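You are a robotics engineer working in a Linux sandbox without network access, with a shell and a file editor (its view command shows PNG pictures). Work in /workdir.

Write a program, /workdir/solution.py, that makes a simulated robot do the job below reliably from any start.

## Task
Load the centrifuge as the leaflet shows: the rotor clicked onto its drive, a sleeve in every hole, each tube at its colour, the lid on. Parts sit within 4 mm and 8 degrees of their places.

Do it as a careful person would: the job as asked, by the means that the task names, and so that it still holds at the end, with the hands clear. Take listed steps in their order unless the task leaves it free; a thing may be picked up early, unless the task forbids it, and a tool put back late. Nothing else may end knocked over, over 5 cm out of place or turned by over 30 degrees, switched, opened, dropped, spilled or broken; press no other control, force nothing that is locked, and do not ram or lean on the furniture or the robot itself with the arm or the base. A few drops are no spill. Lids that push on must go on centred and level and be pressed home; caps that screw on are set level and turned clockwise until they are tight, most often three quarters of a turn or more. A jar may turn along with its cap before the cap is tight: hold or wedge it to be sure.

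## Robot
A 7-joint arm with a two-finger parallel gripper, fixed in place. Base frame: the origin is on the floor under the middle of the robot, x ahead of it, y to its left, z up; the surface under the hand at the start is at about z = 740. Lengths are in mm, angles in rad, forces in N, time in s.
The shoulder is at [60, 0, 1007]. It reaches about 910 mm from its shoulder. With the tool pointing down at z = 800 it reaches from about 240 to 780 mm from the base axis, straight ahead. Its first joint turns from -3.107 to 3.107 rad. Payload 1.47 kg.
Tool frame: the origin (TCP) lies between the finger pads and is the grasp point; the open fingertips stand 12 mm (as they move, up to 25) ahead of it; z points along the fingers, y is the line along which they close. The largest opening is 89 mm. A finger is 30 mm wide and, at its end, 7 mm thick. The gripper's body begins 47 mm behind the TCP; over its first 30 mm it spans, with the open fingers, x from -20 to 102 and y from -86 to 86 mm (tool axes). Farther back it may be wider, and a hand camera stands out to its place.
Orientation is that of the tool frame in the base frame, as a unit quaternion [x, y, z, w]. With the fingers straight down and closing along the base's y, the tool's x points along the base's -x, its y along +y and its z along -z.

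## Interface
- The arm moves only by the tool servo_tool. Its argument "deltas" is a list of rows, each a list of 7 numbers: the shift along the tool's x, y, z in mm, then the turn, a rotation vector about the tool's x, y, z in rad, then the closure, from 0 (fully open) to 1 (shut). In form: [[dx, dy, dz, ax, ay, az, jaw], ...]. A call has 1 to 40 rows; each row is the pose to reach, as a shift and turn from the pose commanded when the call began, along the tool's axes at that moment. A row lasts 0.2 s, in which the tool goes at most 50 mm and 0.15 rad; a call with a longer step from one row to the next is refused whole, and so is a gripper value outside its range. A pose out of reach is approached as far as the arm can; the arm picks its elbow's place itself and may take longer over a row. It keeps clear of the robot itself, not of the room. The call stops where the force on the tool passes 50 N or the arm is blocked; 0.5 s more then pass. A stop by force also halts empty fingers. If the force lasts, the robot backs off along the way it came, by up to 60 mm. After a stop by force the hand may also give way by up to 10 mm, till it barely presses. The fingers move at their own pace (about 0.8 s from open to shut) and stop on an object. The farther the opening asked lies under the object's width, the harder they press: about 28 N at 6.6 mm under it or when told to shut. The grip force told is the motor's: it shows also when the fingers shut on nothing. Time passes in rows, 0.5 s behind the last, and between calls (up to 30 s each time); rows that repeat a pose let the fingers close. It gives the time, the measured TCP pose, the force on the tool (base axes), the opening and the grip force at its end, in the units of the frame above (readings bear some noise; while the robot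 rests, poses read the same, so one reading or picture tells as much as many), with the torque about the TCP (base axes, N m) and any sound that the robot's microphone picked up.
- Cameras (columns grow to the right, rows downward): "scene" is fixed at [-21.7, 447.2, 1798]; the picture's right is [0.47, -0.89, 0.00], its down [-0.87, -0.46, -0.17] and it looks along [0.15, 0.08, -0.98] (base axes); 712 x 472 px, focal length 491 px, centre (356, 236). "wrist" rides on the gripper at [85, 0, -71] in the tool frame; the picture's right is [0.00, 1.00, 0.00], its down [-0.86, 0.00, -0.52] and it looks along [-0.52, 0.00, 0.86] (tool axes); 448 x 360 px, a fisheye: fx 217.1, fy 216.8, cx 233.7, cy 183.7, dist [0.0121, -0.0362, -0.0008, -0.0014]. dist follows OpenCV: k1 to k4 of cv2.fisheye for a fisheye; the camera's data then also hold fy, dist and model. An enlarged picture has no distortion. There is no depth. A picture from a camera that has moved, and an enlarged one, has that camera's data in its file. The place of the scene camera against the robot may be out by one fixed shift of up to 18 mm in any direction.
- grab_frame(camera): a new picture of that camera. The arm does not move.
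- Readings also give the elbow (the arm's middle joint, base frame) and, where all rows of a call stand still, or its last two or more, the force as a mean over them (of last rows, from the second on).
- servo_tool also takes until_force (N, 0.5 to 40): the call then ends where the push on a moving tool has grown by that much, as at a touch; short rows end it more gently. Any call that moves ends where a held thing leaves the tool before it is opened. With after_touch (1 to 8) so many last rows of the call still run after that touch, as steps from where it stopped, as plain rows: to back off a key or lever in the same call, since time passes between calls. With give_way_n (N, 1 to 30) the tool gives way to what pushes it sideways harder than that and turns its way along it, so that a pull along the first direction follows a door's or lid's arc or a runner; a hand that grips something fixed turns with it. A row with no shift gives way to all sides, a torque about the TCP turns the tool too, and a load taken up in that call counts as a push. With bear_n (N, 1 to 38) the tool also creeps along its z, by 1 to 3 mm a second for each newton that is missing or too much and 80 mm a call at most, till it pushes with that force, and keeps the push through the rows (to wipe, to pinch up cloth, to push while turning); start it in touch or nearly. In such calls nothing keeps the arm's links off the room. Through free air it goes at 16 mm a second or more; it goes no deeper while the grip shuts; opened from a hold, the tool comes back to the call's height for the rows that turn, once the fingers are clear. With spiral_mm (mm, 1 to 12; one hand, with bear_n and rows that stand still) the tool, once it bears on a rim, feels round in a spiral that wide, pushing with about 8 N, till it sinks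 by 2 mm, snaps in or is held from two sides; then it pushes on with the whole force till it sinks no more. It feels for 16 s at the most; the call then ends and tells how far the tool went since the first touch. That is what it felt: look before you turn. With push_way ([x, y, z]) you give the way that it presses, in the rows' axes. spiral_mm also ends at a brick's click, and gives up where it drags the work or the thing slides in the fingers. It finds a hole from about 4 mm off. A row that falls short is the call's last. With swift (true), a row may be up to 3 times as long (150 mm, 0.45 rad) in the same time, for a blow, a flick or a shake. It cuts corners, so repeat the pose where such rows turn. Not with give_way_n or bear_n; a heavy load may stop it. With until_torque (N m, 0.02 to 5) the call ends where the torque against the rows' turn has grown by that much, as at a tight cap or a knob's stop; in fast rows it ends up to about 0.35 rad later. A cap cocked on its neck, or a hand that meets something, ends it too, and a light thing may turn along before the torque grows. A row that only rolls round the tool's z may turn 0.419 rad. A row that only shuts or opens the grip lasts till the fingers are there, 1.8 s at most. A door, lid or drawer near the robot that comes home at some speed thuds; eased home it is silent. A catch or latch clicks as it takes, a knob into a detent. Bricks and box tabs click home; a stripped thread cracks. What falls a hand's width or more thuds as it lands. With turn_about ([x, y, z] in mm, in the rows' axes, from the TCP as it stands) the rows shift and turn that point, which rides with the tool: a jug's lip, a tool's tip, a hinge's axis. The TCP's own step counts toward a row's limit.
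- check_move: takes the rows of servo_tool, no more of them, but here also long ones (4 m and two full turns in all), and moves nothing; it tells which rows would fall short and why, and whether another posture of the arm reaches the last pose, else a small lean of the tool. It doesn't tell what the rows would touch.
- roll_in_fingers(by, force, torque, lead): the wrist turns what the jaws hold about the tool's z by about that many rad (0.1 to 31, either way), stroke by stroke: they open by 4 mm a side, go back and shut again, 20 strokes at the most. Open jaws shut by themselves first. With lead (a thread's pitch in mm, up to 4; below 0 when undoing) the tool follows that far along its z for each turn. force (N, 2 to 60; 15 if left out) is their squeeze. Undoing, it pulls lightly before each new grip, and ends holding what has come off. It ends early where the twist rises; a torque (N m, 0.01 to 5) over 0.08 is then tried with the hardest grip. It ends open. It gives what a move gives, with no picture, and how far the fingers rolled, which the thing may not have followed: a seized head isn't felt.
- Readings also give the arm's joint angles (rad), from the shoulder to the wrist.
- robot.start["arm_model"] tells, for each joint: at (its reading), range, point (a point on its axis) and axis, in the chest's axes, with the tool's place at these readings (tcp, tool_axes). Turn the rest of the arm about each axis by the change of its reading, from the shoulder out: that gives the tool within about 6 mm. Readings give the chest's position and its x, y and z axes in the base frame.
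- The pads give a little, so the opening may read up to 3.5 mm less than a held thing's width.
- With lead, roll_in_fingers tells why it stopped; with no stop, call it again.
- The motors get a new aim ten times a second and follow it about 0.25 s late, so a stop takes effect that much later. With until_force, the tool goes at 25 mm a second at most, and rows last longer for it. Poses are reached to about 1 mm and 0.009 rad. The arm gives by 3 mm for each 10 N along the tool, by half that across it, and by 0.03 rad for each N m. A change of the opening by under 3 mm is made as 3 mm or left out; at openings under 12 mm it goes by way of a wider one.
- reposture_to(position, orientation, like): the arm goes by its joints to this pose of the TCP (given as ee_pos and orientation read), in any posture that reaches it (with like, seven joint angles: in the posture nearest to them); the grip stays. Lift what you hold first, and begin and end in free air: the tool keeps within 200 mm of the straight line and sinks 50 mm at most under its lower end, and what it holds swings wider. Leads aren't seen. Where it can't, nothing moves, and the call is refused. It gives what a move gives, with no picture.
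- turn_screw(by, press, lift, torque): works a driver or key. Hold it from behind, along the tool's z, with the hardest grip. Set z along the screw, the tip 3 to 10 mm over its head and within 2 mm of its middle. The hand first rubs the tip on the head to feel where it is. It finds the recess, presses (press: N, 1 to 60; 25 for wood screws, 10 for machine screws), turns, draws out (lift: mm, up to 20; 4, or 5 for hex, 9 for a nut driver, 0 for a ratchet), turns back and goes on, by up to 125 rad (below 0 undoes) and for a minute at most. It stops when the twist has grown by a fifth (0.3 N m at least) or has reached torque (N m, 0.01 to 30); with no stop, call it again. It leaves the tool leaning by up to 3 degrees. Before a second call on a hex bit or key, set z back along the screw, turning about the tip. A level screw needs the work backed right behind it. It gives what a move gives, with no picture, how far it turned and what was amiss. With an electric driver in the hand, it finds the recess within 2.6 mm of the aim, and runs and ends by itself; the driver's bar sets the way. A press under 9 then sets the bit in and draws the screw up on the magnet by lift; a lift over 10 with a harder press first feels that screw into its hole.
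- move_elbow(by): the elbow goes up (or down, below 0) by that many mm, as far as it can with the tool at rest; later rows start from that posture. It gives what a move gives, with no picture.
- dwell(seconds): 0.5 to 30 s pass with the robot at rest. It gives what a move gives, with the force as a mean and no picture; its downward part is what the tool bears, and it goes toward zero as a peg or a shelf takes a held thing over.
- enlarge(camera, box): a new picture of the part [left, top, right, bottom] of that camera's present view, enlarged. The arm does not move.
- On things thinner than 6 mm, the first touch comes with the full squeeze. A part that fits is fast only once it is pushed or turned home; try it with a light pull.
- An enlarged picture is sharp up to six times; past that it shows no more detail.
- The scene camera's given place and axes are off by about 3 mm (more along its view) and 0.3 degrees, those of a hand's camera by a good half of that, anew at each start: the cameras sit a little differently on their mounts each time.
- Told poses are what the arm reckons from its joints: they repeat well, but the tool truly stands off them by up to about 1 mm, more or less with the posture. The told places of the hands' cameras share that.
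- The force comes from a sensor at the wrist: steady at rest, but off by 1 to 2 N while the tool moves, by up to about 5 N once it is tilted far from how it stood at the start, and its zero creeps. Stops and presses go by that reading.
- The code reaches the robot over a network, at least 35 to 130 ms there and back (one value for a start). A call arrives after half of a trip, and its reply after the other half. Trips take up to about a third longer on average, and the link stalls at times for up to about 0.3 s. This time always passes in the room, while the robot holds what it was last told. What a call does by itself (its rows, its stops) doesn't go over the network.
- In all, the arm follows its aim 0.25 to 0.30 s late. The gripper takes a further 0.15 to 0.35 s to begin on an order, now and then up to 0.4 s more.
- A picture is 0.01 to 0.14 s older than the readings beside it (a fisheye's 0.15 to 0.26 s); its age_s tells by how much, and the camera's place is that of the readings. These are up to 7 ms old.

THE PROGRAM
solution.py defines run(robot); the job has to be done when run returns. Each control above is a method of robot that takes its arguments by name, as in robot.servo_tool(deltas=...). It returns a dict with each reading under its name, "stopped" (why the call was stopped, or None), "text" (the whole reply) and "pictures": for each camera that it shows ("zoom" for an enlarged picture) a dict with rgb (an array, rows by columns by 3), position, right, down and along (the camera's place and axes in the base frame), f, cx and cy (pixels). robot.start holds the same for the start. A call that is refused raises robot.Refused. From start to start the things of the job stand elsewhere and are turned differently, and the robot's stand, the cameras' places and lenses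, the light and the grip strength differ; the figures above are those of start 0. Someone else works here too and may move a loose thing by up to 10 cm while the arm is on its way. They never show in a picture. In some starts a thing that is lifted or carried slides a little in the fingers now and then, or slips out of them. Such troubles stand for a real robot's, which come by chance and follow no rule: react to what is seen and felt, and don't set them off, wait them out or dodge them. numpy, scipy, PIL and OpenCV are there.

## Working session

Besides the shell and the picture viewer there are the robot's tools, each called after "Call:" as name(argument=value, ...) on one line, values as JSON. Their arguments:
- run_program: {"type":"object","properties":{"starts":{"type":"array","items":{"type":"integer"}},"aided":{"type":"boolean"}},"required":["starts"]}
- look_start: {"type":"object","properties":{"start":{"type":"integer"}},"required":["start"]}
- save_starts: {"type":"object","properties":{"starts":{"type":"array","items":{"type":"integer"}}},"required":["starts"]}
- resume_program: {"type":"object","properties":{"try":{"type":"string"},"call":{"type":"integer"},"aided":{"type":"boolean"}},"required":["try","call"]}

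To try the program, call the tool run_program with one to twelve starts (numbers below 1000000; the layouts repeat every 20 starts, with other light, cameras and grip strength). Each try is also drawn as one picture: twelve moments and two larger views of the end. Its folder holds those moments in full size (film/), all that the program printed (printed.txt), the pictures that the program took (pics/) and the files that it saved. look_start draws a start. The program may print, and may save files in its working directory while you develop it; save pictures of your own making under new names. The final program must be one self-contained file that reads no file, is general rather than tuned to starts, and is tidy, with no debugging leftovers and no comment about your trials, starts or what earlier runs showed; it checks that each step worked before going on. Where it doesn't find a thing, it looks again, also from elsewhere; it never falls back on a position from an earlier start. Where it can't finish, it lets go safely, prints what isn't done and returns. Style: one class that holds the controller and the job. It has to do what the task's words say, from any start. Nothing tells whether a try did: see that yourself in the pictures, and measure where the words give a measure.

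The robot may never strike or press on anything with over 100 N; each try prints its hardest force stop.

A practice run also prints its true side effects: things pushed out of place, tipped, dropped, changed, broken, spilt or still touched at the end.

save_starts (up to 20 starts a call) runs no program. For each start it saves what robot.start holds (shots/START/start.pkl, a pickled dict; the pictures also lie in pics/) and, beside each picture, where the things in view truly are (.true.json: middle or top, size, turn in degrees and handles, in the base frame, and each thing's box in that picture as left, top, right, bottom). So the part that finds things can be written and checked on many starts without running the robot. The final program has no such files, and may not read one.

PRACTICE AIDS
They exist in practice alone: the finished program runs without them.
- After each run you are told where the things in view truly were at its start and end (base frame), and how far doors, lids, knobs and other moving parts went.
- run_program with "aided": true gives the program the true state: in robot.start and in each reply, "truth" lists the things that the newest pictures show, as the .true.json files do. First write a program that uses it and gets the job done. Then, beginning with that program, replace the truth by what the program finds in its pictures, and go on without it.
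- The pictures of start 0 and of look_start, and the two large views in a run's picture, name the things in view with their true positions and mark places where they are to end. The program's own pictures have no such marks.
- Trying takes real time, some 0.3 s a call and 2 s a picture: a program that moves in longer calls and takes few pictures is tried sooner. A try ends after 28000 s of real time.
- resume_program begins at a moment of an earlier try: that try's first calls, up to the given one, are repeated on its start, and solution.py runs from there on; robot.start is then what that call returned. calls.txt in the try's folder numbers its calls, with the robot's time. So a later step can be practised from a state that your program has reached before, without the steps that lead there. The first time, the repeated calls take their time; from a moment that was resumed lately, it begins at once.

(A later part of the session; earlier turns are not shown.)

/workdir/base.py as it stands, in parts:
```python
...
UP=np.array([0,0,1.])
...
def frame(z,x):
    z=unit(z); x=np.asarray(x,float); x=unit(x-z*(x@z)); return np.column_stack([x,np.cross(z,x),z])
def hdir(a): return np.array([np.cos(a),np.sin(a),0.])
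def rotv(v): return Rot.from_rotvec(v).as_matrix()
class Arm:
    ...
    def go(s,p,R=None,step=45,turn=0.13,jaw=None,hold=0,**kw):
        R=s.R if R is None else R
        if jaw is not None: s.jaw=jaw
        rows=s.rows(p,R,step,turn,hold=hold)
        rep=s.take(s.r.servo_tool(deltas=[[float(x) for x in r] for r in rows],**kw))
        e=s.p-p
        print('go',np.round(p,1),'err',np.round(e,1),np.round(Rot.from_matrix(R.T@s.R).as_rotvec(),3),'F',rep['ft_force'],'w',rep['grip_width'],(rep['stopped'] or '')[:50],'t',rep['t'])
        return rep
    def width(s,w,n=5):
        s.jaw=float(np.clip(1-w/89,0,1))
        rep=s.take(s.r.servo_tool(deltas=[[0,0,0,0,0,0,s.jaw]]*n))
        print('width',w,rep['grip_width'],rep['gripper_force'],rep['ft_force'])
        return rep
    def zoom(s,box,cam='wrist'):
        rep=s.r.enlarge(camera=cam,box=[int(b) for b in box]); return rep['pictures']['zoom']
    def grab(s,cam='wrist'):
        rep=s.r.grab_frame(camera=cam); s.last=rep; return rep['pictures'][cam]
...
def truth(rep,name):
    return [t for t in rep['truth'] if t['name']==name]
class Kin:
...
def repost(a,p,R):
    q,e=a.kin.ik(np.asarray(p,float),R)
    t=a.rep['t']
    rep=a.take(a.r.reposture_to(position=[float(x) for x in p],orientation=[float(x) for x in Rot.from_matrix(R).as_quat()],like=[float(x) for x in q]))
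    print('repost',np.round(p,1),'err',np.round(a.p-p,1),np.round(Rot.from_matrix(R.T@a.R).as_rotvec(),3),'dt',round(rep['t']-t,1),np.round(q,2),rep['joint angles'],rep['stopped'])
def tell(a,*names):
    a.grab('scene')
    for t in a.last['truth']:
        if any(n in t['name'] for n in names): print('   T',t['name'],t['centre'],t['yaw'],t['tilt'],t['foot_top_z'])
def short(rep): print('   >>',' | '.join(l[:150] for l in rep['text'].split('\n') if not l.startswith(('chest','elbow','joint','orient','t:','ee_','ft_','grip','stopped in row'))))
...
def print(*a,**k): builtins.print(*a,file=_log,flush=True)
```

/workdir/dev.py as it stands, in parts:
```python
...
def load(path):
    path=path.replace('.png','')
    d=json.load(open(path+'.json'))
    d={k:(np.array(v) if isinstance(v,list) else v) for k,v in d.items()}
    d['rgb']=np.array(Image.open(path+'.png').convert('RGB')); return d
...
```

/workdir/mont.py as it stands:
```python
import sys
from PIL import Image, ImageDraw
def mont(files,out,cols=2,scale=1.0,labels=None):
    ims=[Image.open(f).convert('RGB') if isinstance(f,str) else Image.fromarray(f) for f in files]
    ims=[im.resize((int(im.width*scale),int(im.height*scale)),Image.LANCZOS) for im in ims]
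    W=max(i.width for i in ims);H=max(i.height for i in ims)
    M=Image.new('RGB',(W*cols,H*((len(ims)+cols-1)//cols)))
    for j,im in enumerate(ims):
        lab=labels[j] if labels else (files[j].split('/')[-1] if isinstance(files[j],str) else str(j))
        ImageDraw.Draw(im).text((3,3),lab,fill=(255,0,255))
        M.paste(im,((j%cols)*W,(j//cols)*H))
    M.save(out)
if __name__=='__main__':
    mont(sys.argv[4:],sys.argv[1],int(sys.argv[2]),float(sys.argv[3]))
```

```bash
cd /workdir; d=$(ls -d runs/* | tail -1); ls $d; cut -c1-330 $d/log.txt
```

```text
calls.txt
film
film.png
log.txt
pics
printed.txt
solution.py
go [445.   75.1 841. ] err [ 0.5  0.  24.9] [-0.002  0.    -0.008] F [-1.0, -0.5, 0.4] w 29.9 stopped in row 6: the force on the tool changed by t 23.7
   >> wrist_torque: [0.02, -0.05, 0.0]
   T centrifuge rotor [445.0, 75.0, 837.0] -90.0 0 [816.0, 858.0]
go [445.5  75.1 840.9] err [ 0.1 -0.3 23.7] [-0.002 -0.002  0.002] F [-1.2, -1.9, -1.3] w 29.9 stopped in row 8: the force on the tool changed by t 26.2
   >> wrist_torque: [-0.24, -0.05, -0.1] | heard: snap
   T centrifuge rotor [445.0, 75.0, 836.0] -90.0 0 [815.0, 857.0]
go [445.6  74.8 839.6] err [ 1.5 -0.2 21.1] [0.004 0.008 0.   ] F [0.9, -2.0, -0.9] w 29.9 stopped in row 12: the force on the tool changed b t 29.4
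   >> wrist_torque: [-0.36, -0.15, -0.21]
   T centrifuge rotor [445.0, 75.0, 836.0] -90.0 0 [815.0, 857.0]
go [447.1  74.6 866.7] err [ 0.   0.  -5.9] [0.004 0.008 0.   ] F [4.3, -0.9, -4.2] w 29.9 stopped in row 3: the force on the tool changed by t 30.8
   >> wrist_torque: [-0.03, -0.05, 0.03]
   T centrifuge rotor [445.0, 75.0, 836.0] -90.0 0 [815.0, 857.0]
width 45 45.2 0.1 [-0.2, 0.6, 1.4]
go [445.  75. 930.] err [-1.8  0.2 -0.1] [ 0.    -0.006  0.002] F [-0.4, 0.4, -0.3] w 45.2  t 34.6
   T centrifuge rotor [445.0, 75.0, 836.0] -90.0 0 [815.0, 857.0]
```

```bash
cd /workdir; cat base.py > solution.py; cat >> solution.py <<'E'
def run(robot):
    a=Arm(robot); a.kin=Kin(pickle.load(open('/workdir/shots/13/start.pkl','rb'))) if 'arm_model' not in robot.start else Kin(robot.start)
    bowl=np.array([445,75,0.]); T=np.radians(25)
    def fine(p,R):
        a.go(p,R,hold=1)
    def job(top,dia,length,over,azp,phi,j,opt,seat):
        top=np.array(top,float)
        Rp=frame(-UP,hdir(azp)); P=rotv([0,phi,0])
        R=Rp@P
        tip=top-UP*over; p=tip-R[:,2]*25
        a.width(dia+12,4)
        repost(a,p+UP*130,R)
        fine(p-R[:,2]*45,R); a.zoom([164,114,304,254])
        a.go(p,R,step=15,hold=1)
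        a.width(0,3); short(a.rep)
        o=a.R.T@(top-a.p); Rin=a.R.T@Rp
        a.go(a.p+UP*140,R,hold=1); a.zoom([164,134,304,274]); tell(a,'tube') if 0 else None
        e=hdir(-np.pi/2+j*np.pi/3); n=-e*np.sin(T)+UP*np.cos(T); s=e*np.cos(T)+UP*np.sin(T); t=np.cross(n,s)
        C=bowl+e*50+UP*848
        Rh=frame(-n,{'out':s,'in':-s,'l':t,'r':-t}[opt]); R=Rh@Rin.T
        at=lambda h: C+n*h-R@o
        mouth=0 if dia>20 else 14
        repost(a,at(length+mouth+20)+UP*10,R)
        fine(at(length+mouth+6),R); a.zoom([134,84,334,284])
        a.go(at(seat+3),R,step=5,until_force=6); short(a.rep); a.zoom([134,84,334,284])
        print('   h',np.round((a.p+a.R@o-C)@np.array([s,t,n]).T,1))
        a.width(dia+6,3)
        a.go(a.p-a.R[:,2]*50,R,hold=1); a.zoom([134,84,334,284])
        a.grab('scene')
        for x in a.last['truth']:
            if np.hypot(*(np.array(x['centre'][:2])-bowl[:2]))<80 and 'tube' in x['name']: print('   T',x['name'],x['centre'],x['tilt'],x['foot_top_z'])
    job([304,-34,802],26,62,12,0,0,1,'out',14)
    job([259,-97,802],26,62,10,0,T,2,'out',14)
    job([535,-146,826],18,82,14,0,0,1,'l',37)
    job([487,-99,826],18,82,14,0,T,2,'out',37)
    # lid
    lid=np.array([575,291,814.]); az=np.arctan2(291,515)
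    R=frame(-UP,hdir(az))@rotv([0,0.5,0]); print(R[:,2])
    p=lid-UP*13-R[:,2]*25
    a.width(45,3)
    repost(a,p+UP*150,R); fine(p-R[:,2]*50,R); a.zoom([114,64,354,304])
    a.go(p,R,step=15,hold=1); a.width(0,3); a.zoom([114,64,354,304])
    a.go(p+UP*160,R,hold=3); short(a.rep); a.zoom([114,64,354,304]); tell(a,'lid')
    d=np.r_[bowl[:2]-lid[:2],0]
    a.go(p+d+UP*160,R,hold=1); a.zoom([114,64,354,304])
    a.go(p+d+UP*125,R,hold=1); a.zoom([114,64,354,304])
    a.go(p+d+UP*95,R,step=3,until_force=6); short(a.rep); tell(a,'lid')
    a.go(a.p-UP*15,R,step=2,until_force=15); short(a.rep); tell(a,'lid')
    a.width(45,3); a.go(a.p-R[:,2]*50,R,hold=1); a.zoom([114,64,354,304]); tell(a,'lid')
E
```

```text
(no output)
```

Call:
resume_program(try="runs/005_start13", call=27, aided=true)

```text
start 13: the program crashed; ended at 57 s after 19 calls; force stops 0; side effects: none; picture: runs/006_start13/film.png
truly, at the start (base frame, mm): tube sleeve middle [304.0, -34.0, 771.0], turned -177.0 degrees; red sample tube middle [535.0, -146.0, 785.0], turned -91.0 degrees; tube sleeve middle [391.0, -143.0, 775.0], turned -91.0 degrees; yellow sample tube middle [487.0, -99.0, 785.0], turned -91.0 degrees; tube sleeve middle [259.0, -97.0, 771.0], turned 15.0 degrees; blue sample tube middle [486.0, -191.0, 785.0], turned -91.0 degrees; tube sleeve middle [439.0, -98.0, 775.0], turned -91.0 degrees; red sample tube middle [487.0, -145.0, 785.0], turned -91.0 degrees; tube sleeve middle [439.0, -144.0, 775.0], turned -91.0 degrees; yellow sample tube middle [534.0, -192.0, 785.0], turned -91.0 degrees; tube sleeve middle [438.0, -190.0, 775.0], turned -91.0 degrees; blue sample tube middle [535.0, -100.0, 785.0], turned -91.0 degrees; centrifuge lid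 middle [575.0, 291.0, 777.0], turned -90.0 degrees; centrifuge rotor middle [352.0, 294.0, 761.0], turned -100.0 degrees; bench centrifuge middle [445.0, 75.0, 796.0], turned -90.0 degrees; centrifuge tube rack middle [463.0, -145.0, 755.0], turned -91.0 degrees
truly, at the end (base frame, mm): tube sleeve middle [495.0, 46.0, 831.0], turned 149.0 degrees; red sample tube middle [535.0, -146.0, 785.0], turned -91.0 degrees; tube sleeve middle [391.0, -143.0, 775.0], turned -91.0 degrees; yellow sample tube middle [487.0, -99.0, 785.0], turned -91.0 degrees; tube sleeve middle [259.0, -97.0, 771.0], turned 15.0 degrees; blue sample tube middle [486.0, -191.0, 785.0], turned -91.0 degrees; tube sleeve middle [439.0, -98.0, 775.0], turned -91.0 degrees; red sample tube middle [487.0, -145.0, 785.0], turned -91.0 degrees; tube sleeve middle [439.0, -144.0, 775.0], turned -91.0 degrees; yellow sample tube middle [534.0, -192.0, 785.0], turned -91.0 degrees; tube sleeve middle [438.0, -190.0, 775.0], turned -91.0 degrees; blue sample tube middle [535.0, -100.0, 785.0], turned -91.0 degrees; centrifuge lid middle [575.0, 291.0, 777.0], turned -90.0 degrees; centrifuge rotor middle [445.0, 75.0, 836.0], turned -90.0 degrees; bench centrifuge middle [445.0, 75.0, 796.0], turned -90.0 degrees; centrifuge tube rack middle [463.0, -145.0, 755.0], turned -91.0 degrees
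Traceback (most recent call last):
  File "solution.py", line 111, in run
    job([259,-97,802],26,62,10,0,T,2,'out',14)
    ~~~^^^^^^^^^^^^^^^^^^^^^^^^^^^^^^^^^^^^^^^
  File "solution.py", line 90, in job
    repost(a,p+UP*130,R)
    ~~~~~~^^^^^^^^^^^^^^
  File "solution.py", line 69, in repost
    rep=a.take(a.r.reposture_to(position=[float(x) for x in p],orientation=[float(x) for x in Rot.from_matrix(R).as_quat()],like=[float(x) for x in q]))
               ~~~~~~~~~~~~~~~~^^^^^^^^^^^^^^^^^^^^^^^^^^^^^^^^^^^^^^^^^^^^^^^^^^^^^^^^^^^^^^^^^^^^^^^^^^^^^^^^^^^^^^^^^^^^^^^^^^^^^^^^^^^^^^^^^^^^^^^^
Refused: it found no way there; nothing moved
```

```bash
cd /workdir; d=$(ls -d runs/* | tail -1); cat $d/printed.txt; cut -c1-150 $d/log.txt | grep -v '^width\|^repost'; python3 mont.py tmp/a.png 5 0.8 $d/pics/*zoom.png
```

```text
Traceback (most recent call last):
  File "solution.py", line 111, in run
    job([259,-97,802],26,62,10,0,T,2,'out',14)
    ~~~^^^^^^^^^^^^^^^^^^^^^^^^^^^^^^^^^^^^^^^
  File "solution.py", line 90, in job
    repost(a,p+UP*130,R)
    ~~~~~~^^^^^^^^^^^^^^
  File "solution.py", line 69, in repost
    rep=a.take(a.r.reposture_to(position=[float(x) for x in p],orientation=[float(x) for x in Rot.from_matrix(R).as_quat()],like=[float(x) for x in q]))
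               ~~~~~~~~~~~~~~~~^^^^^^^^^^^^^^^^^^^^^^^^^^^^^^^^^^^^^^^^^^^^^^^^^^^^^^^^^^^^^^^^^^^^^^^^^^^^^^^^^^^^^^^^^^^^^^^^^^^^^^^^^^^^^^^^^^^^^^^^
Refused: it found no way there; nothing moved
go [304. -34. 860.] err [-0.3 -0.2  0.3] [-0.004 -0.002  0.   ] F [0.0, 0.4, -0.2] w 38.4  t 39.4
go [304. -34. 815.] err [ 0.1 -0.3  0. ] [-0.004 -0.002  0.   ] F [-0.5, 0.1, -0.2] w 38.1  t 41.2
   >> mean force: [-0.44, 0.17, -0.05] | wrist_torque: [-0.05, -0.08, 0.0]
go [304.  -34.3 954.9] err [-0.1 -1.   0.4] [0.002 0.    0.   ] F [-0.4, 0.1, -0.2] w 26.0  t 44.7
go [458.5  66.8 921.3] err [-0.6 -0.5 -0.1] [-0.001 -0.003 -0.001] F [-0.7, 1.2, -0.5] w 26.0  t 48.2
go [477.2  56.1 875.1] err [ 0.4  0.3 -0.3] [ 0.001 -0.005 -0.003] F [-1.3, 4.7, -0.2] w 26.0  t 51.2
   >> wrist_torque: [-0.1, -0.09, -0.01]
   h [-0.   0.5 16.7]
go [459.5  66.5 921. ] err [-0.  -0.2 -0.4] [ 0.008 -0.003 -0.003] F [-0.6, 1.0, -0.2] w 32.0  t 54.4
   T tube sleeve [495.0, 46.0, 831.0] 25 [797.0, 864.0]
```

```bash
cd /workdir; tail -3 runs/006_start13/calls.txt; sed -i "s/^    job(\[304,-34,802\].*//; s/job(\[259,-97,802\],26,62,10,0,T,2,'out',14)/job([259,-97,802],26,62,7,0,-T,2,'out',15)/; s/job(\[535,-146,826\],18,82,14,0,0,1,'l',37)/job([535,-146,826],18,82,14,0,0,1,'l',35)/; s/job(\[487,-99,826\],18,82,14,0,T,2,'out',37)/job([487,-99,826],18,82,12,0,-T,2,'out',35)/" solution.py; sed -i "s/rotv(\[0,phi,0\])/rotv([0,phi,0])/" solution.py
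```

```text
43 54.5 s enlarge
44 54.6 s grab_frame
45 56.5 s servo_tool
```

Call:
resume_program(try="runs/006_start13", call=44, aided=true)

```text
start 13: the program ran to its end; ended at 142 s after 73 calls; force stops 0; side effects: none; picture: runs/007_start13/film.png
truly, at the start (base frame, mm): tube sleeve middle [304.0, -34.0, 771.0], turned -177.0 degrees; red sample tube middle [535.0, -146.0, 785.0], turned -91.0 degrees; tube sleeve middle [391.0, -143.0, 775.0], turned -91.0 degrees; yellow sample tube middle [487.0, -99.0, 785.0], turned -91.0 degrees; tube sleeve middle [259.0, -97.0, 771.0], turned 15.0 degrees; blue sample tube middle [486.0, -191.0, 785.0], turned -91.0 degrees; tube sleeve middle [439.0, -98.0, 775.0], turned -91.0 degrees; red sample tube middle [487.0, -145.0, 785.0], turned -91.0 degrees; tube sleeve middle [439.0, -144.0, 775.0], turned -91.0 degrees; yellow sample tube middle [534.0, -192.0, 785.0], turned -91.0 degrees; tube sleeve middle [438.0, -190.0, 775.0], turned -91.0 degrees; blue sample tube middle [535.0, -100.0, 785.0], turned -91.0 degrees; centrifuge lid middle [575.0, 291.0, 777.0], turned -90.0 degrees; centrifuge rotor middle [352.0, 294.0, 761.0], turned -100.0 degrees; bench centrifuge middle [445.0, 75.0, 796.0], turned -90.0 degrees; centrifuge tube rack middle [463.0, -145.0, 755.0], turned -91.0 degrees
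truly, at the end (base frame, mm): tube sleeve middle [495.0, 46.0, 831.0], turned 148.0 degrees; red sample tube middle [490.0, 49.0, 842.0], turned -32.0 degrees; tube sleeve middle [390.0, -143.0, 775.0], turned -91.0 degrees; yellow sample tube middle [490.0, 101.0, 842.0], turned -61.0 degrees; tube sleeve middle [495.0, 104.0, 830.0], turned 42.0 degrees; blue sample tube middle [485.0, -191.0, 785.0], turned -91.0 degrees; tube sleeve middle [439.0, -98.0, 775.0], turned -91.0 degrees; red sample tube middle [486.0, -145.0, 785.0], turned -91.0 degrees; tube sleeve middle [438.0, -144.0, 775.0], turned -91.0 degrees; yellow sample tube middle [533.0, -192.0, 785.0], turned -91.0 degrees; tube sleeve middle [437.0, -190.0, 775.0], turned -91.0 degrees; blue sample tube middle [535.0, -100.0, 785.0], turned -91.0 degrees; centrifuge lid middle [552.0, 284.0, 777.0], turned -105.0 degrees; centrifuge rotor middle [445.0, 75.0, 836.0], turned -90.0 degrees; bench centrifuge middle [445.0, 75.0, 796.0], turned -90.0 degrees; centrifuge tube rack middle [462.0, -145.0, 755.0], turned -91.0 degrees
```

```bash
cd /workdir; d=$(ls -d runs/* | tail -1); cut -c1-150 $d/log.txt | grep -v '^width\|^repost'; python3 mont.py tmp/a.png 5 0.8 runs/006_start13/pics/*zoom.png $d/pics/*zoom.png
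```

```text
go [288.6 -97.  858.4] err [ 0.2  0.8 -0. ] [ 0.001 -0.003 -0.006] F [0.0, -1.2, -0.5] w 38.1  t 60.5
go [269.6 -97.  817.7] err [ 0.2 -0.4 -0.2] [-0.001  0.003  0.004] F [0.0, -1.2, -0.5] w 38.1  t 62.2
   >> mean force: [-0.06, -1.14, -0.47] | wrist_torque: [0.15, 0.01, -0.08]
go [269.7 -97.4 957.5] err [-0.6  0.   0.7] [0.004 0.001 0.001] F [-0.1, -1.1, -0.6] w 25.2  t 65.7
go [466.3  86.9 928.2] err [ 0.3 -0.8  0.2] [-0.001 -0.002  0.006] F [-0.2, 0.1, -0.1] w 25.2  t 68.5
go [484.6  97.4 882.9] err [-0.1  0.2 -0.3] [ 0.003  0.004 -0.005] F [-0.7, -0.3, -0.3] w 25.2  t 71.5
   >> wrist_torque: [-0.03, -0.07, 0.0]
   h [-0.1  0.3 17.7]
go [484.2  97.3 932.7] err [0.1 0.5 0.6] [-0.002  0.     0.004] F [-0.4, 0.2, 0.0] w 32.5  t 74.3
   T tube sleeve [495.0, 46.0, 831.0] 25 [797.0, 864.0]
   T tube sleeve [495.0, 104.0, 830.0] 25 [796.0, 865.0]
go [ 535. -146.  882.] err [ 0.6  0.5 -0.1] [-0.002  0.002 -0.004] F [-0.1, 0.4, 0.0] w 29.2  t 78.9
go [ 535. -146.  837.] err [-0.4  0.3  0.6] [ 0.002 -0.004  0.006] F [-0.3, 0.1, 0.0] w 29.2  t 80.5
   >> mean force: [-0.39, 0.19, 0.11] | wrist_torque: [-0.05, -0.07, -0.01]
go [ 534.6 -145.7  977.6] err [-0.1 -0.5 -0.4] [ 0.     0.    -0.004] F [-0.1, 0.2, -0.4] w 18.0  t 84.1
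go [446.3  73.8 950.8] err [-0.3 -0.1 -0.1] [-0.005 -0.003 -0.001] F [-0.4, 1.5, -0.6] w 18.0  t 87.7
go [469.7  60.3 892.8] err [-0.2  0.   0.6] [ 0.006 -0.002  0.001] F [-0.7, 1.0, -0.4] w 18.0  t 91.2
   >> wrist_torque: [-0.13, -0.11, -0.03]
   h [-0.  -0.1 38.6]
go [451.3  71.3 938.6] err [ 0.1  0.1 -0.1] [-0.005  0.004  0.003] F [-0.8, 1.0, -0.4] w 23.6  t 95.0
   T tube sleeve [495.0, 46.0, 831.0] 25 [797.0, 864.0]
   T red sample tube [490.0, 49.0, 842.0] 25 [801.0, 883.0]
   T tube sleeve [495.0, 104.0, 830.0] 25 [796.0, 865.0]
go [516.6 -99.  877.4] err [-0.6  0.6 -0.7] [-0.    -0.003 -0.002] F [-0.2, -1.2, -0.2] w 29.6  t 100.3
go [497.6 -99.  836.7] err [ 0.6 -0.9  0.1] [-0.    -0.001 -0.002] F [0.0, -1.2, -0.3] w 29.6  t 102.0
   >> mean force: [-0.13, -1.09, -0.24] | wrist_torque: [0.16, -0.01, -0.08]
go [498.2 -99.9 976.9] err [-0.5  0.1 -0.3] [0.002 0.001 0.008] F [0.0, -1.1, -0.5] w 18.0  t 105.5
go [456.2  80.4 955.1] err [ 0.1  0.3 -0.3] [-0.007 -0.001  0.006] F [-0.3, 0.2, 0.0] w 18.0  t 108.2
go [479.6  94.  897.1] err [-0.4  0.  -0.4] [ 0.003 -0.002 -0.003] F [-0.1, 0.0, -0.3] w 18.0  t 111.6
   >> wrist_torque: [-0.02, -0.03, -0.01]
   h [-0.5  0.3 37.9]
go [479.3  93.9 946.9] err [ 0.7 -0.5  0.3] [ 0.001 -0.003 -0.003] F [-0.4, 0.0, -0.4] w 23.6  t 114.7
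   T tube sleeve [495.0, 46.0, 831.0] 25 [797.0, 864.0]
   T red sample tube [490.0, 49.0, 842.0] 25 [801.0, 883.0]
   T yellow sample tube [490.0, 101.0, 842.0] 25 [801.0, 883.0]
   T tube sleeve [495.0, 104.0, 830.0] 25 [796.0, 865.0]
[ 0.41740024  0.2358514  -0.87758256]
go [543.7 273.3 866.8] err [-1.2 -0.2 -0. ] [-0.003 -0.001  0.005] F [-1.3, 1.5, 0.3] w 44.9  t 119.8
go [564.6 285.1 822.9] err [2.7 4.1 5.9] [ 0.01   0.015 -0.004] F [-0.4, 3.5, 7.1] w 47.3  t 121.5
go [564.6 285.1 982.9] err [-1.4  0.5 -3.9] [ 0.005 -0.002 -0.002] F [-1.0, 1.6, 0.3] w 27.2  t 129.8
   >> mean force: [-1.34, 1.46, 0.48] | wrist_torque: [-0.22, -0.12, -0.13]
   T centrifuge lid [552.0, 284.0, 777.0] -105.0 0 [740.0, 814.0]
go [434.6  69.1 982.9] err [-1.8  0.2  1.2] [-0.002 -0.007  0.005] F [-1.3, 1.6, 0.0] w 27.2  t 132.1
go [434.6  69.1 947.9] err [ 0.1 -0.5  0.1] [-0.002  0.001  0.   ] F [-1.2, 1.3, 0.4] w 27.2  t 133.3
go [434.6  69.1 917.9] err [ 0.6  0.4 -0.4] [-0.002  0.001  0.   ] F [-1.1, 1.7, 0.5] w 27.2  t 136.3
   >> wrist_torque: [-0.23, -0.12, -0.14]
   T centrifuge lid [552.0, 284.0, 777.0] -105.0 0 [740.0, 814.0]
go [435.2  69.5 902.5] err [ 0.5 -0.1  0. ] [-0.002  0.001  0.   ] F [-1.3, 1.4, 0.2] w 27.2  t 138.7
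   >> wrist_torque: [-0.19, -0.18, -0.13]
   T centrifuge lid [552.0, 284.0, 777.0] -105.0 0 [740.0, 814.0]
go [414.3  58.  947.3] err [-0.3 -0.1 -0.9] [ 0.     0.001 -0.001] F [-1.3, 1.5, 0.1] w 44.9  t 141.7
   T centrifuge lid [552.0, 284.0, 777.0] -105.0 0 [740.0, 814.0]
```

View /workdir/tmp/a.png

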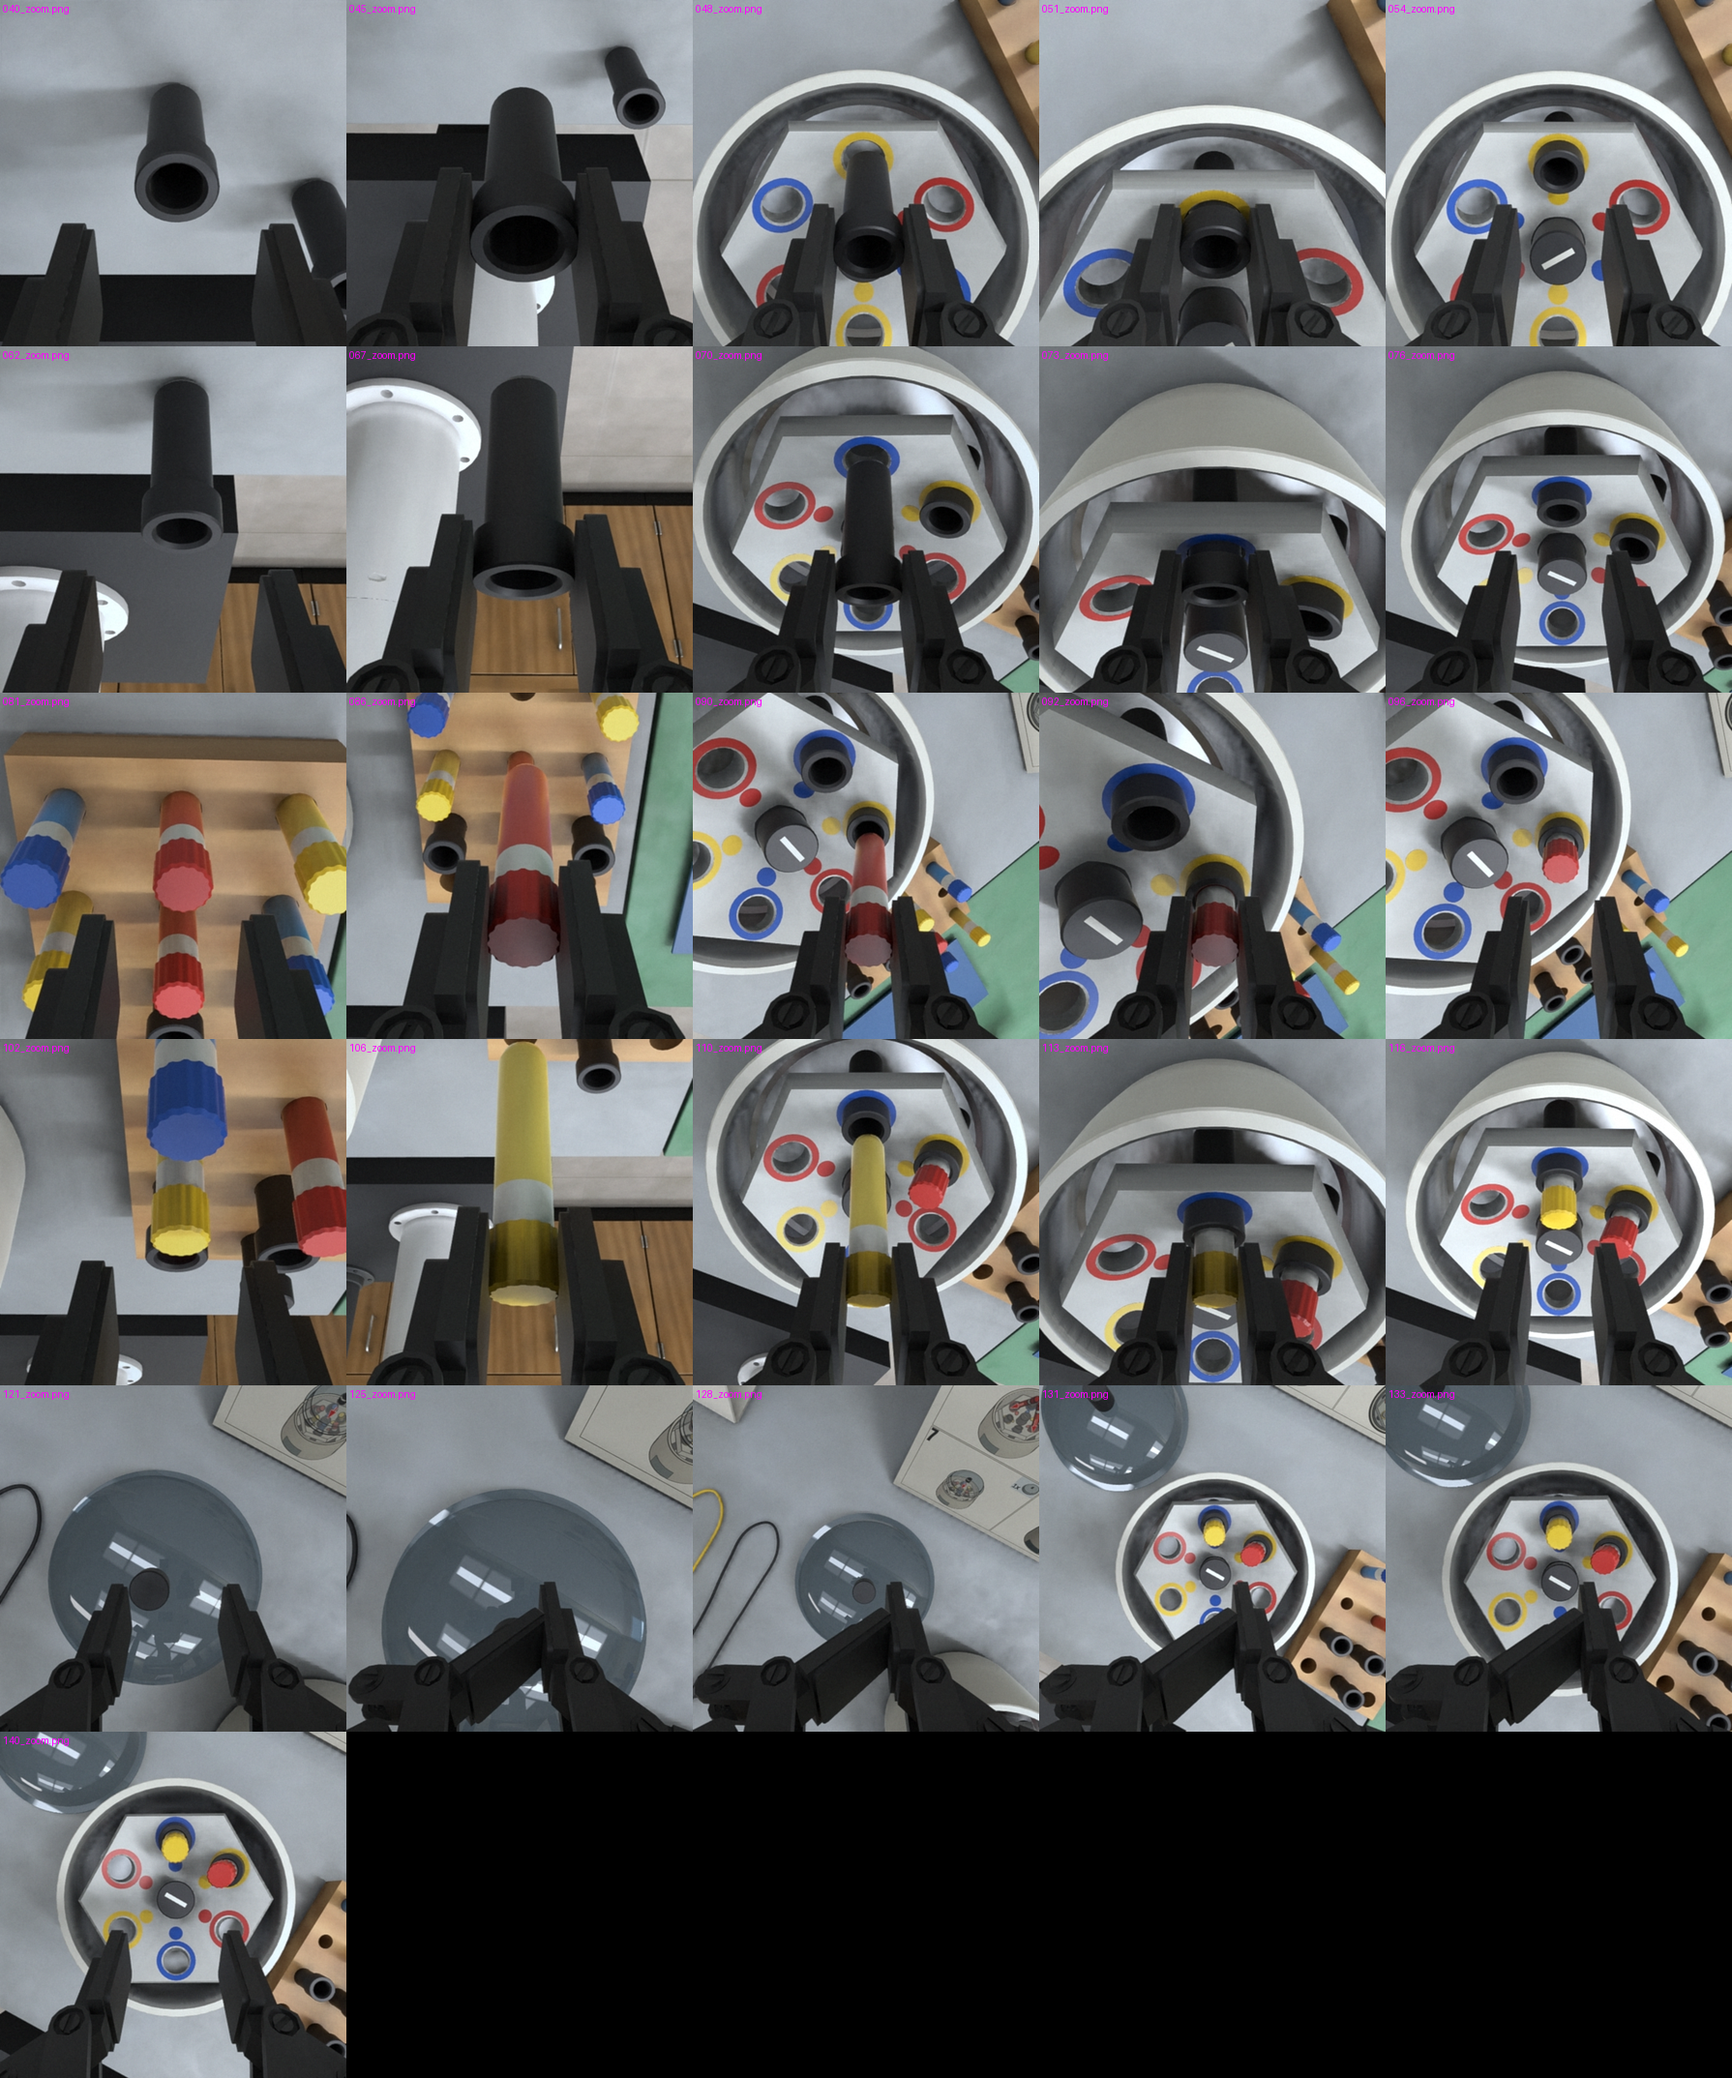

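```bash
cd /workdir
grep -n reposture runs/007_start13/calls.txt | tail -1; cat base.py > solution.py; cat >> solution.py <<'E'
def run(robot):
    a=Arm(robot); a.kin=Kin(pickle.load(open('/workdir/shots/13/start.pkl','rb'))) if 'arm_model' not in robot.start else Kin(robot.start)
    print(list(robot.start))
    bowl=np.array([445,75,0.]); a.jaw=0.5
    a.grab('wrist'); lid=np.array(truth(a.last,'centrifuge lid')[0]['centre']); lid[2]=814; print(lid)
    az=np.arctan2(291,515)
    R=frame(-UP,hdir(az))@rotv([0,0.6,0]); print(R[:,2])
    p=lid-UP*12-R[:,2]*25
    a.width(45,3)
    repost(a,p+UP*150,R); a.go(p-R[:,2]*50,R,hold=1); a.zoom([114,64,354,304]); tell(a,'lid')
    a.go(p,R,step=15,until_force=4); a.width(0,3); a.zoom([114,64,354,304])
    a.go(p+UP*160,R,hold=3); short(a.rep); a.zoom([114,64,354,304]); tell(a,'lid'); a.grab()
    d=np.r_[bowl[:2]-lid[:2],0]
    a.go(p+d+UP*160,R,hold=1); a.zoom([114,64,354,304])
    a.go(p+d+UP*125,R,hold=1); a.zoom([114,64,354,304]); tell(a,'lid')
    a.go(p+d+UP*95,R,step=3,until_force=4); short(a.rep); tell(a,'lid')
    a.go(a.p-UP*15,R,step=2,until_force=15); short(a.rep); tell(a,'lid')
    a.width(45,3); a.go(a.p-R[:,2]*50,R,hold=1); a.zoom([114,64,354,304]); tell(a,'lid')
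    R=frame(-UP,hdir(0))@rotv([0,-0.4,0])
    repost(a,bowl+[150,0,960],R); a.zoom([134,84,334,284])
    a.zoom([270,160,430,310],'scene')
E
```

```text
97:97 118.3 s reposture_to
```

Call:
resume_program(try="runs/007_start13", call=97, aided=true)

```text
start 13: the program ran to its end; ended at 143 s after 29 calls; force stops 0; side effects: none; picture: runs/008_start13/film.png
truly, at the start (base frame, mm): tube sleeve middle [304.0, -34.0, 771.0], turned -177.0 degrees; red sample tube middle [535.0, -146.0, 785.0], turned -91.0 degrees; tube sleeve middle [391.0, -143.0, 775.0], turned -91.0 degrees; yellow sample tube middle [487.0, -99.0, 785.0], turned -91.0 degrees; tube sleeve middle [259.0, -97.0, 771.0], turned 15.0 degrees; blue sample tube middle [486.0, -191.0, 785.0], turned -91.0 degrees; tube sleeve middle [439.0, -98.0, 775.0], turned -91.0 degrees; red sample tube middle [487.0, -145.0, 785.0], turned -91.0 degrees; tube sleeve middle [439.0, -144.0, 775.0], turned -91.0 degrees; yellow sample tube middle [534.0, -192.0, 785.0], turned -91.0 degrees; tube sleeve middle [438.0, -190.0, 775.0], turned -91.0 degrees; blue sample tube middle [535.0, -100.0, 785.0], turned -91.0 degrees; centrifuge lid middle [575.0, 291.0, 777.0], turned -90.0 degrees; centrifuge rotor middle [352.0, 294.0, 761.0], turned -100.0 degrees; bench centrifuge middle [445.0, 75.0, 796.0], turned -90.0 degrees; centrifuge tube rack middle [463.0, -145.0, 755.0], turned -91.0 degrees
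truly, at the end (base frame, mm): tube sleeve middle [495.0, 46.0, 831.0], turned 148.0 degrees; red sample tube middle [490.0, 49.0, 842.0], turned -32.0 degrees; tube sleeve middle [390.0, -143.0, 775.0], turned -91.0 degrees; yellow sample tube middle [490.0, 101.0, 842.0], turned -61.0 degrees; tube sleeve middle [495.0, 104.0, 830.0], turned 42.0 degrees; blue sample tube middle [485.0, -191.0, 785.0], turned -91.0 degrees; tube sleeve middle [439.0, -98.0, 775.0], turned -91.0 degrees; red sample tube middle [486.0, -145.0, 785.0], turned -91.0 degrees; tube sleeve middle [438.0, -144.0, 775.0], turned -91.0 degrees; yellow sample tube middle [533.0, -192.0, 785.0], turned -91.0 degrees; tube sleeve middle [437.0, -190.0, 775.0], turned -91.0 degrees; blue sample tube middle [535.0, -100.0, 785.0], turned -91.0 degrees; centrifuge lid middle [559.0, 280.0, 777.0], turned -80.0 degrees; centrifuge rotor middle [445.0, 75.0, 836.0], turned -90.0 degrees; bench centrifuge middle [445.0, 75.0, 796.0], turned -90.0 degrees; leaflet middle [791.0, 111.0, 873.0], turned -88.0 degrees
```

```bash
cd /workdir; d=$(ls -d runs/* | tail -1); cut -c1-190 $d/log.txt | grep -v '^repost'; python3 mont.py tmp/a.png 4 0.8 $d/pics/*zoom.png
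```

```text
['stopped', 'text', 't', 'ee_pos', 'orientation', 'ft_force', 'wrist_torque', 'grip_width', 'gripper_force', 'joint angles', 'elbow', 'chest position', 'chest axes', 'truth', 'pictures', 'ar
[575. 291. 814.]
[ 0.49159231  0.27777352 -0.82533561]
width 45 44.9 0.1 [-1.2, 1.7, 0.3]
go [538.1 270.2 863.9] err [0.2 0.7 0.5] [-0.003 -0.002  0.004] F [-1.2, 1.8, 0.2] w 44.9  t 122.2
   T centrifuge lid [545.0, 294.0, 777.0] -89.0 0 [740.0, 814.0]
go [562.7 284.1 822.6] err [-10.   -6.7  19.5] [ 0.005  0.006 -0.001] F [-1.2, 1.9, 0.2] w 44.9 stopped in row 3: the force on the tool changed by t 124.6
width 0 0.0 21.8 [-0.7, 2.6, 2.7]
go [562.7 284.1 982.6] err [ -6.   -4.1 -79.3] [-0.001  0.004 -0.003] F [-1.1, 1.4, 0.4] w 0.0 stopped in row 2: the held thing left the tool; th t 127.8
   >> wrist_torque: [-0.19, -0.12, -0.15]
   T centrifuge lid [559.0, 280.0, 777.0] -80.0 0 [740.0, 814.0]
go [432.7  68.1 982.6] err [-0.5  0.3  0.3] [0.    0.003 0.002] F [-1.1, 1.9, 0.1] w 0.0  t 130.3
go [432.7  68.1 947.6] err [ 0.1 -0.5 -0.4] [-0.    -0.007 -0.002] F [-1.3, 1.9, 0.4] w 0.0  t 131.5
   T centrifuge lid [559.0, 280.0, 777.0] -80.0 0 [740.0, 814.0]
go [432.7  68.1 917.6] err [0.5 0.1 0.3] [0.001 0.001 0.   ] F [-1.3, 1.7, 0.2] w 0.0  t 134.4
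   >> wrist_torque: [-0.21, -0.16, -0.17]
   T centrifuge lid [559.0, 280.0, 777.0] -80.0 0 [740.0, 814.0]
go [433.2  68.2 902.9] err [0.2 0.1 0.9] [0.001 0.001 0.   ] F [-1.3, 1.5, 0.6] w 0.0  t 136.8
   >> wrist_torque: [-0.2, -0.13, -0.16]
   T centrifuge lid [559.0, 280.0, 777.0] -80.0 0 [740.0, 814.0]
width 45 44.9 0.0 [-1.3, 1.6, 0.3]
go [408.8  54.4 945.1] err [-1.   0.1 -0.8] [-0.001  0.002  0.002] F [-1.3, 1.9, 0.0] w 44.9  t 140.0
   T centrifuge lid [559.0, 280.0, 777.0] -80.0 0 [740.0, 814.0]
```

View /workdir/tmp/a.png

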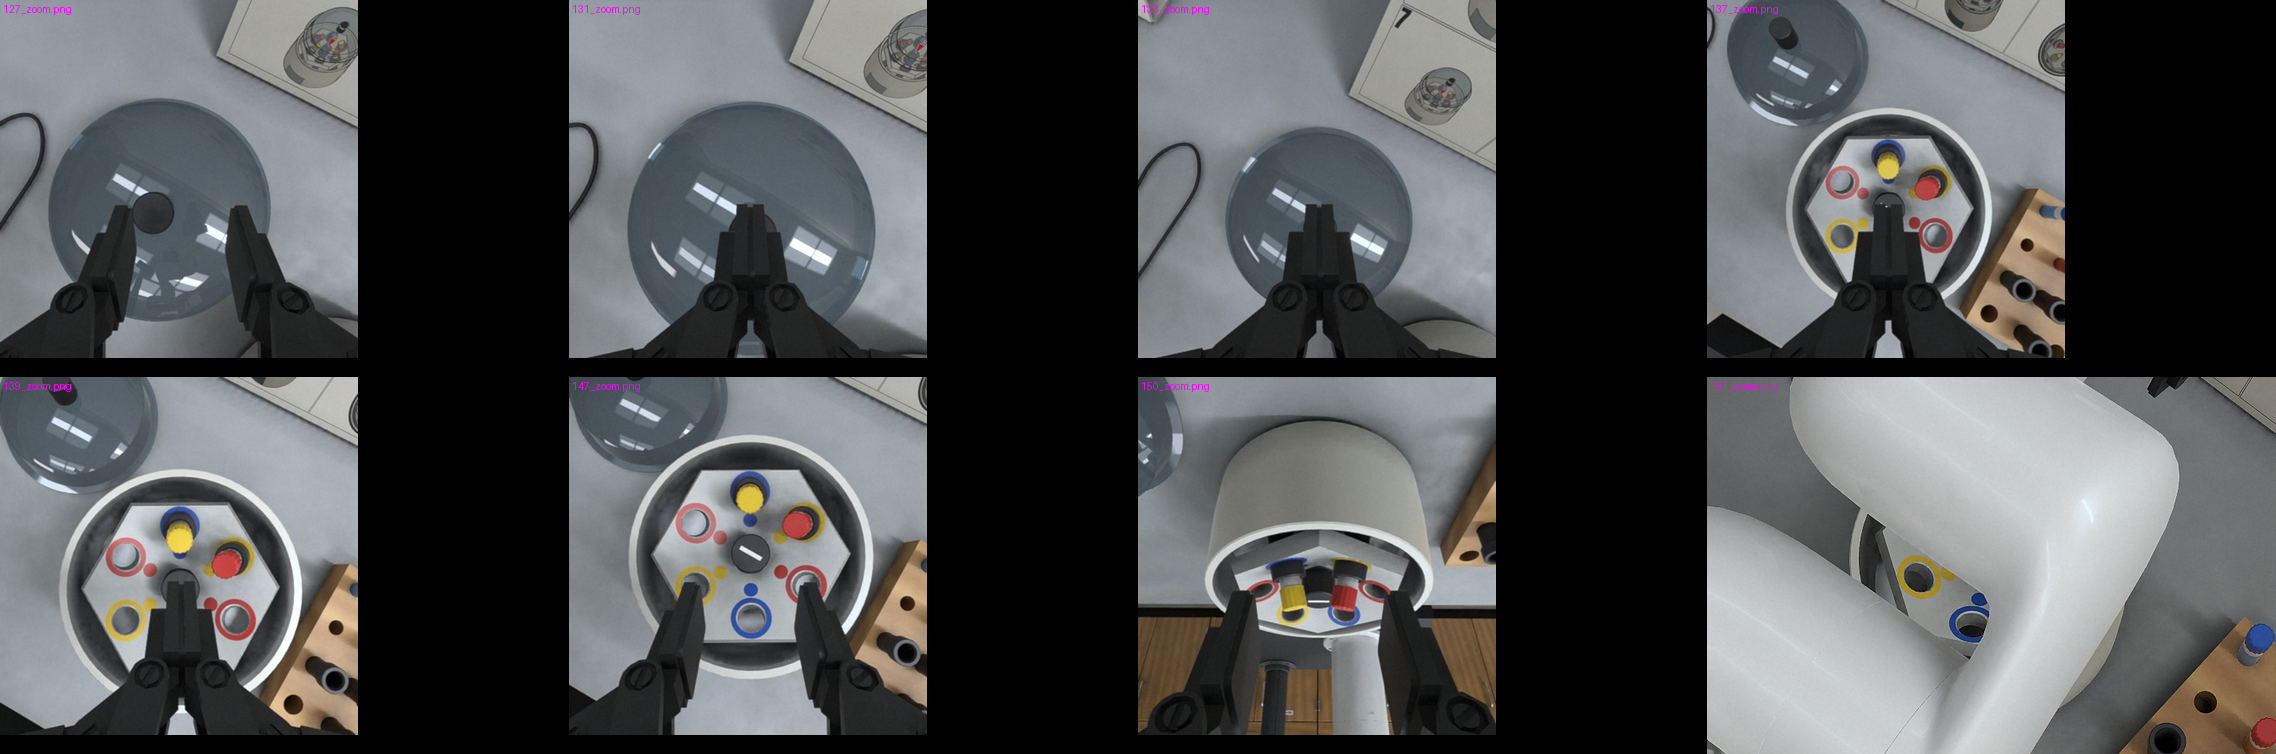

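```bash
cd /workdir; python3 - <<'E'
s=open('solution.py').read()
s=s.replace("""    a.go(p,R,step=15,until_force=4); a.width(0,3)""","""    lid=np.array(truth(a.last,'centrifuge lid')[0]['centre']); lid[2]=814; p=lid-UP*12-R[:,2]*25
    a.go(p-R[:,2]*50,R,hold=1); tell(a,'lid')
    a.go(p,R,step=15,until_force=4); a.width(0,3)""")
s=s.replace("    a.zoom([270,160,430,310],'scene')\n","")
open('solution.py','w').write(s)
E
```

```text
(no output)
```

Call:
resume_program(try="runs/007_start13", call=97, aided=true)

```text
start 13: the program ran to its end; ended at 146 s after 30 calls; force stops 0; side effects: none; picture: runs/009_start13/film.png
truly, at the start (base frame, mm): tube sleeve middle [304.0, -34.0, 771.0], turned -177.0 degrees; red sample tube middle [535.0, -146.0, 785.0], turned -91.0 degrees; tube sleeve middle [391.0, -143.0, 775.0], turned -91.0 degrees; yellow sample tube middle [487.0, -99.0, 785.0], turned -91.0 degrees; tube sleeve middle [259.0, -97.0, 771.0], turned 15.0 degrees; blue sample tube middle [486.0, -191.0, 785.0], turned -91.0 degrees; tube sleeve middle [439.0, -98.0, 775.0], turned -91.0 degrees; red sample tube middle [487.0, -145.0, 785.0], turned -91.0 degrees; tube sleeve middle [439.0, -144.0, 775.0], turned -91.0 degrees; yellow sample tube middle [534.0, -192.0, 785.0], turned -91.0 degrees; tube sleeve middle [438.0, -190.0, 775.0], turned -91.0 degrees; blue sample tube middle [535.0, -100.0, 785.0], turned -91.0 degrees; centrifuge lid middle [575.0, 291.0, 777.0], turned -90.0 degrees; centrifuge rotor middle [352.0, 294.0, 761.0], turned -100.0 degrees; bench centrifuge middle [445.0, 75.0, 796.0], turned -90.0 degrees; centrifuge tube rack middle [463.0, -145.0, 755.0], turned -91.0 degrees
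truly, at the end (base frame, mm): tube sleeve middle [390.0, -143.0, 775.0], turned -91.0 degrees; blue sample tube middle [485.0, -191.0, 785.0], turned -91.0 degrees; tube sleeve middle [439.0, -98.0, 775.0], turned -91.0 degrees; red sample tube middle [486.0, -145.0, 785.0], turned -91.0 degrees; tube sleeve middle [438.0, -144.0, 775.0], turned -91.0 degrees; yellow sample tube middle [533.0, -192.0, 785.0], turned -91.0 degrees; tube sleeve middle [437.0, -190.0, 775.0], turned -91.0 degrees; blue sample tube middle [535.0, -100.0, 785.0], turned -91.0 degrees; centrifuge lid middle [445.0, 76.0, 882.0], turned -89.0 degrees; leaflet middle [791.0, 111.0, 873.0], turned -88.0 degrees; bench centrifuge middle [445.0, 75.0, 796.0], turned -90.0 degrees; centrifuge tube rack middle [462.0, -145.0, 755.0], turned -91.0 degrees; black test lead middle [450.0, 436.0, 743.0]
```

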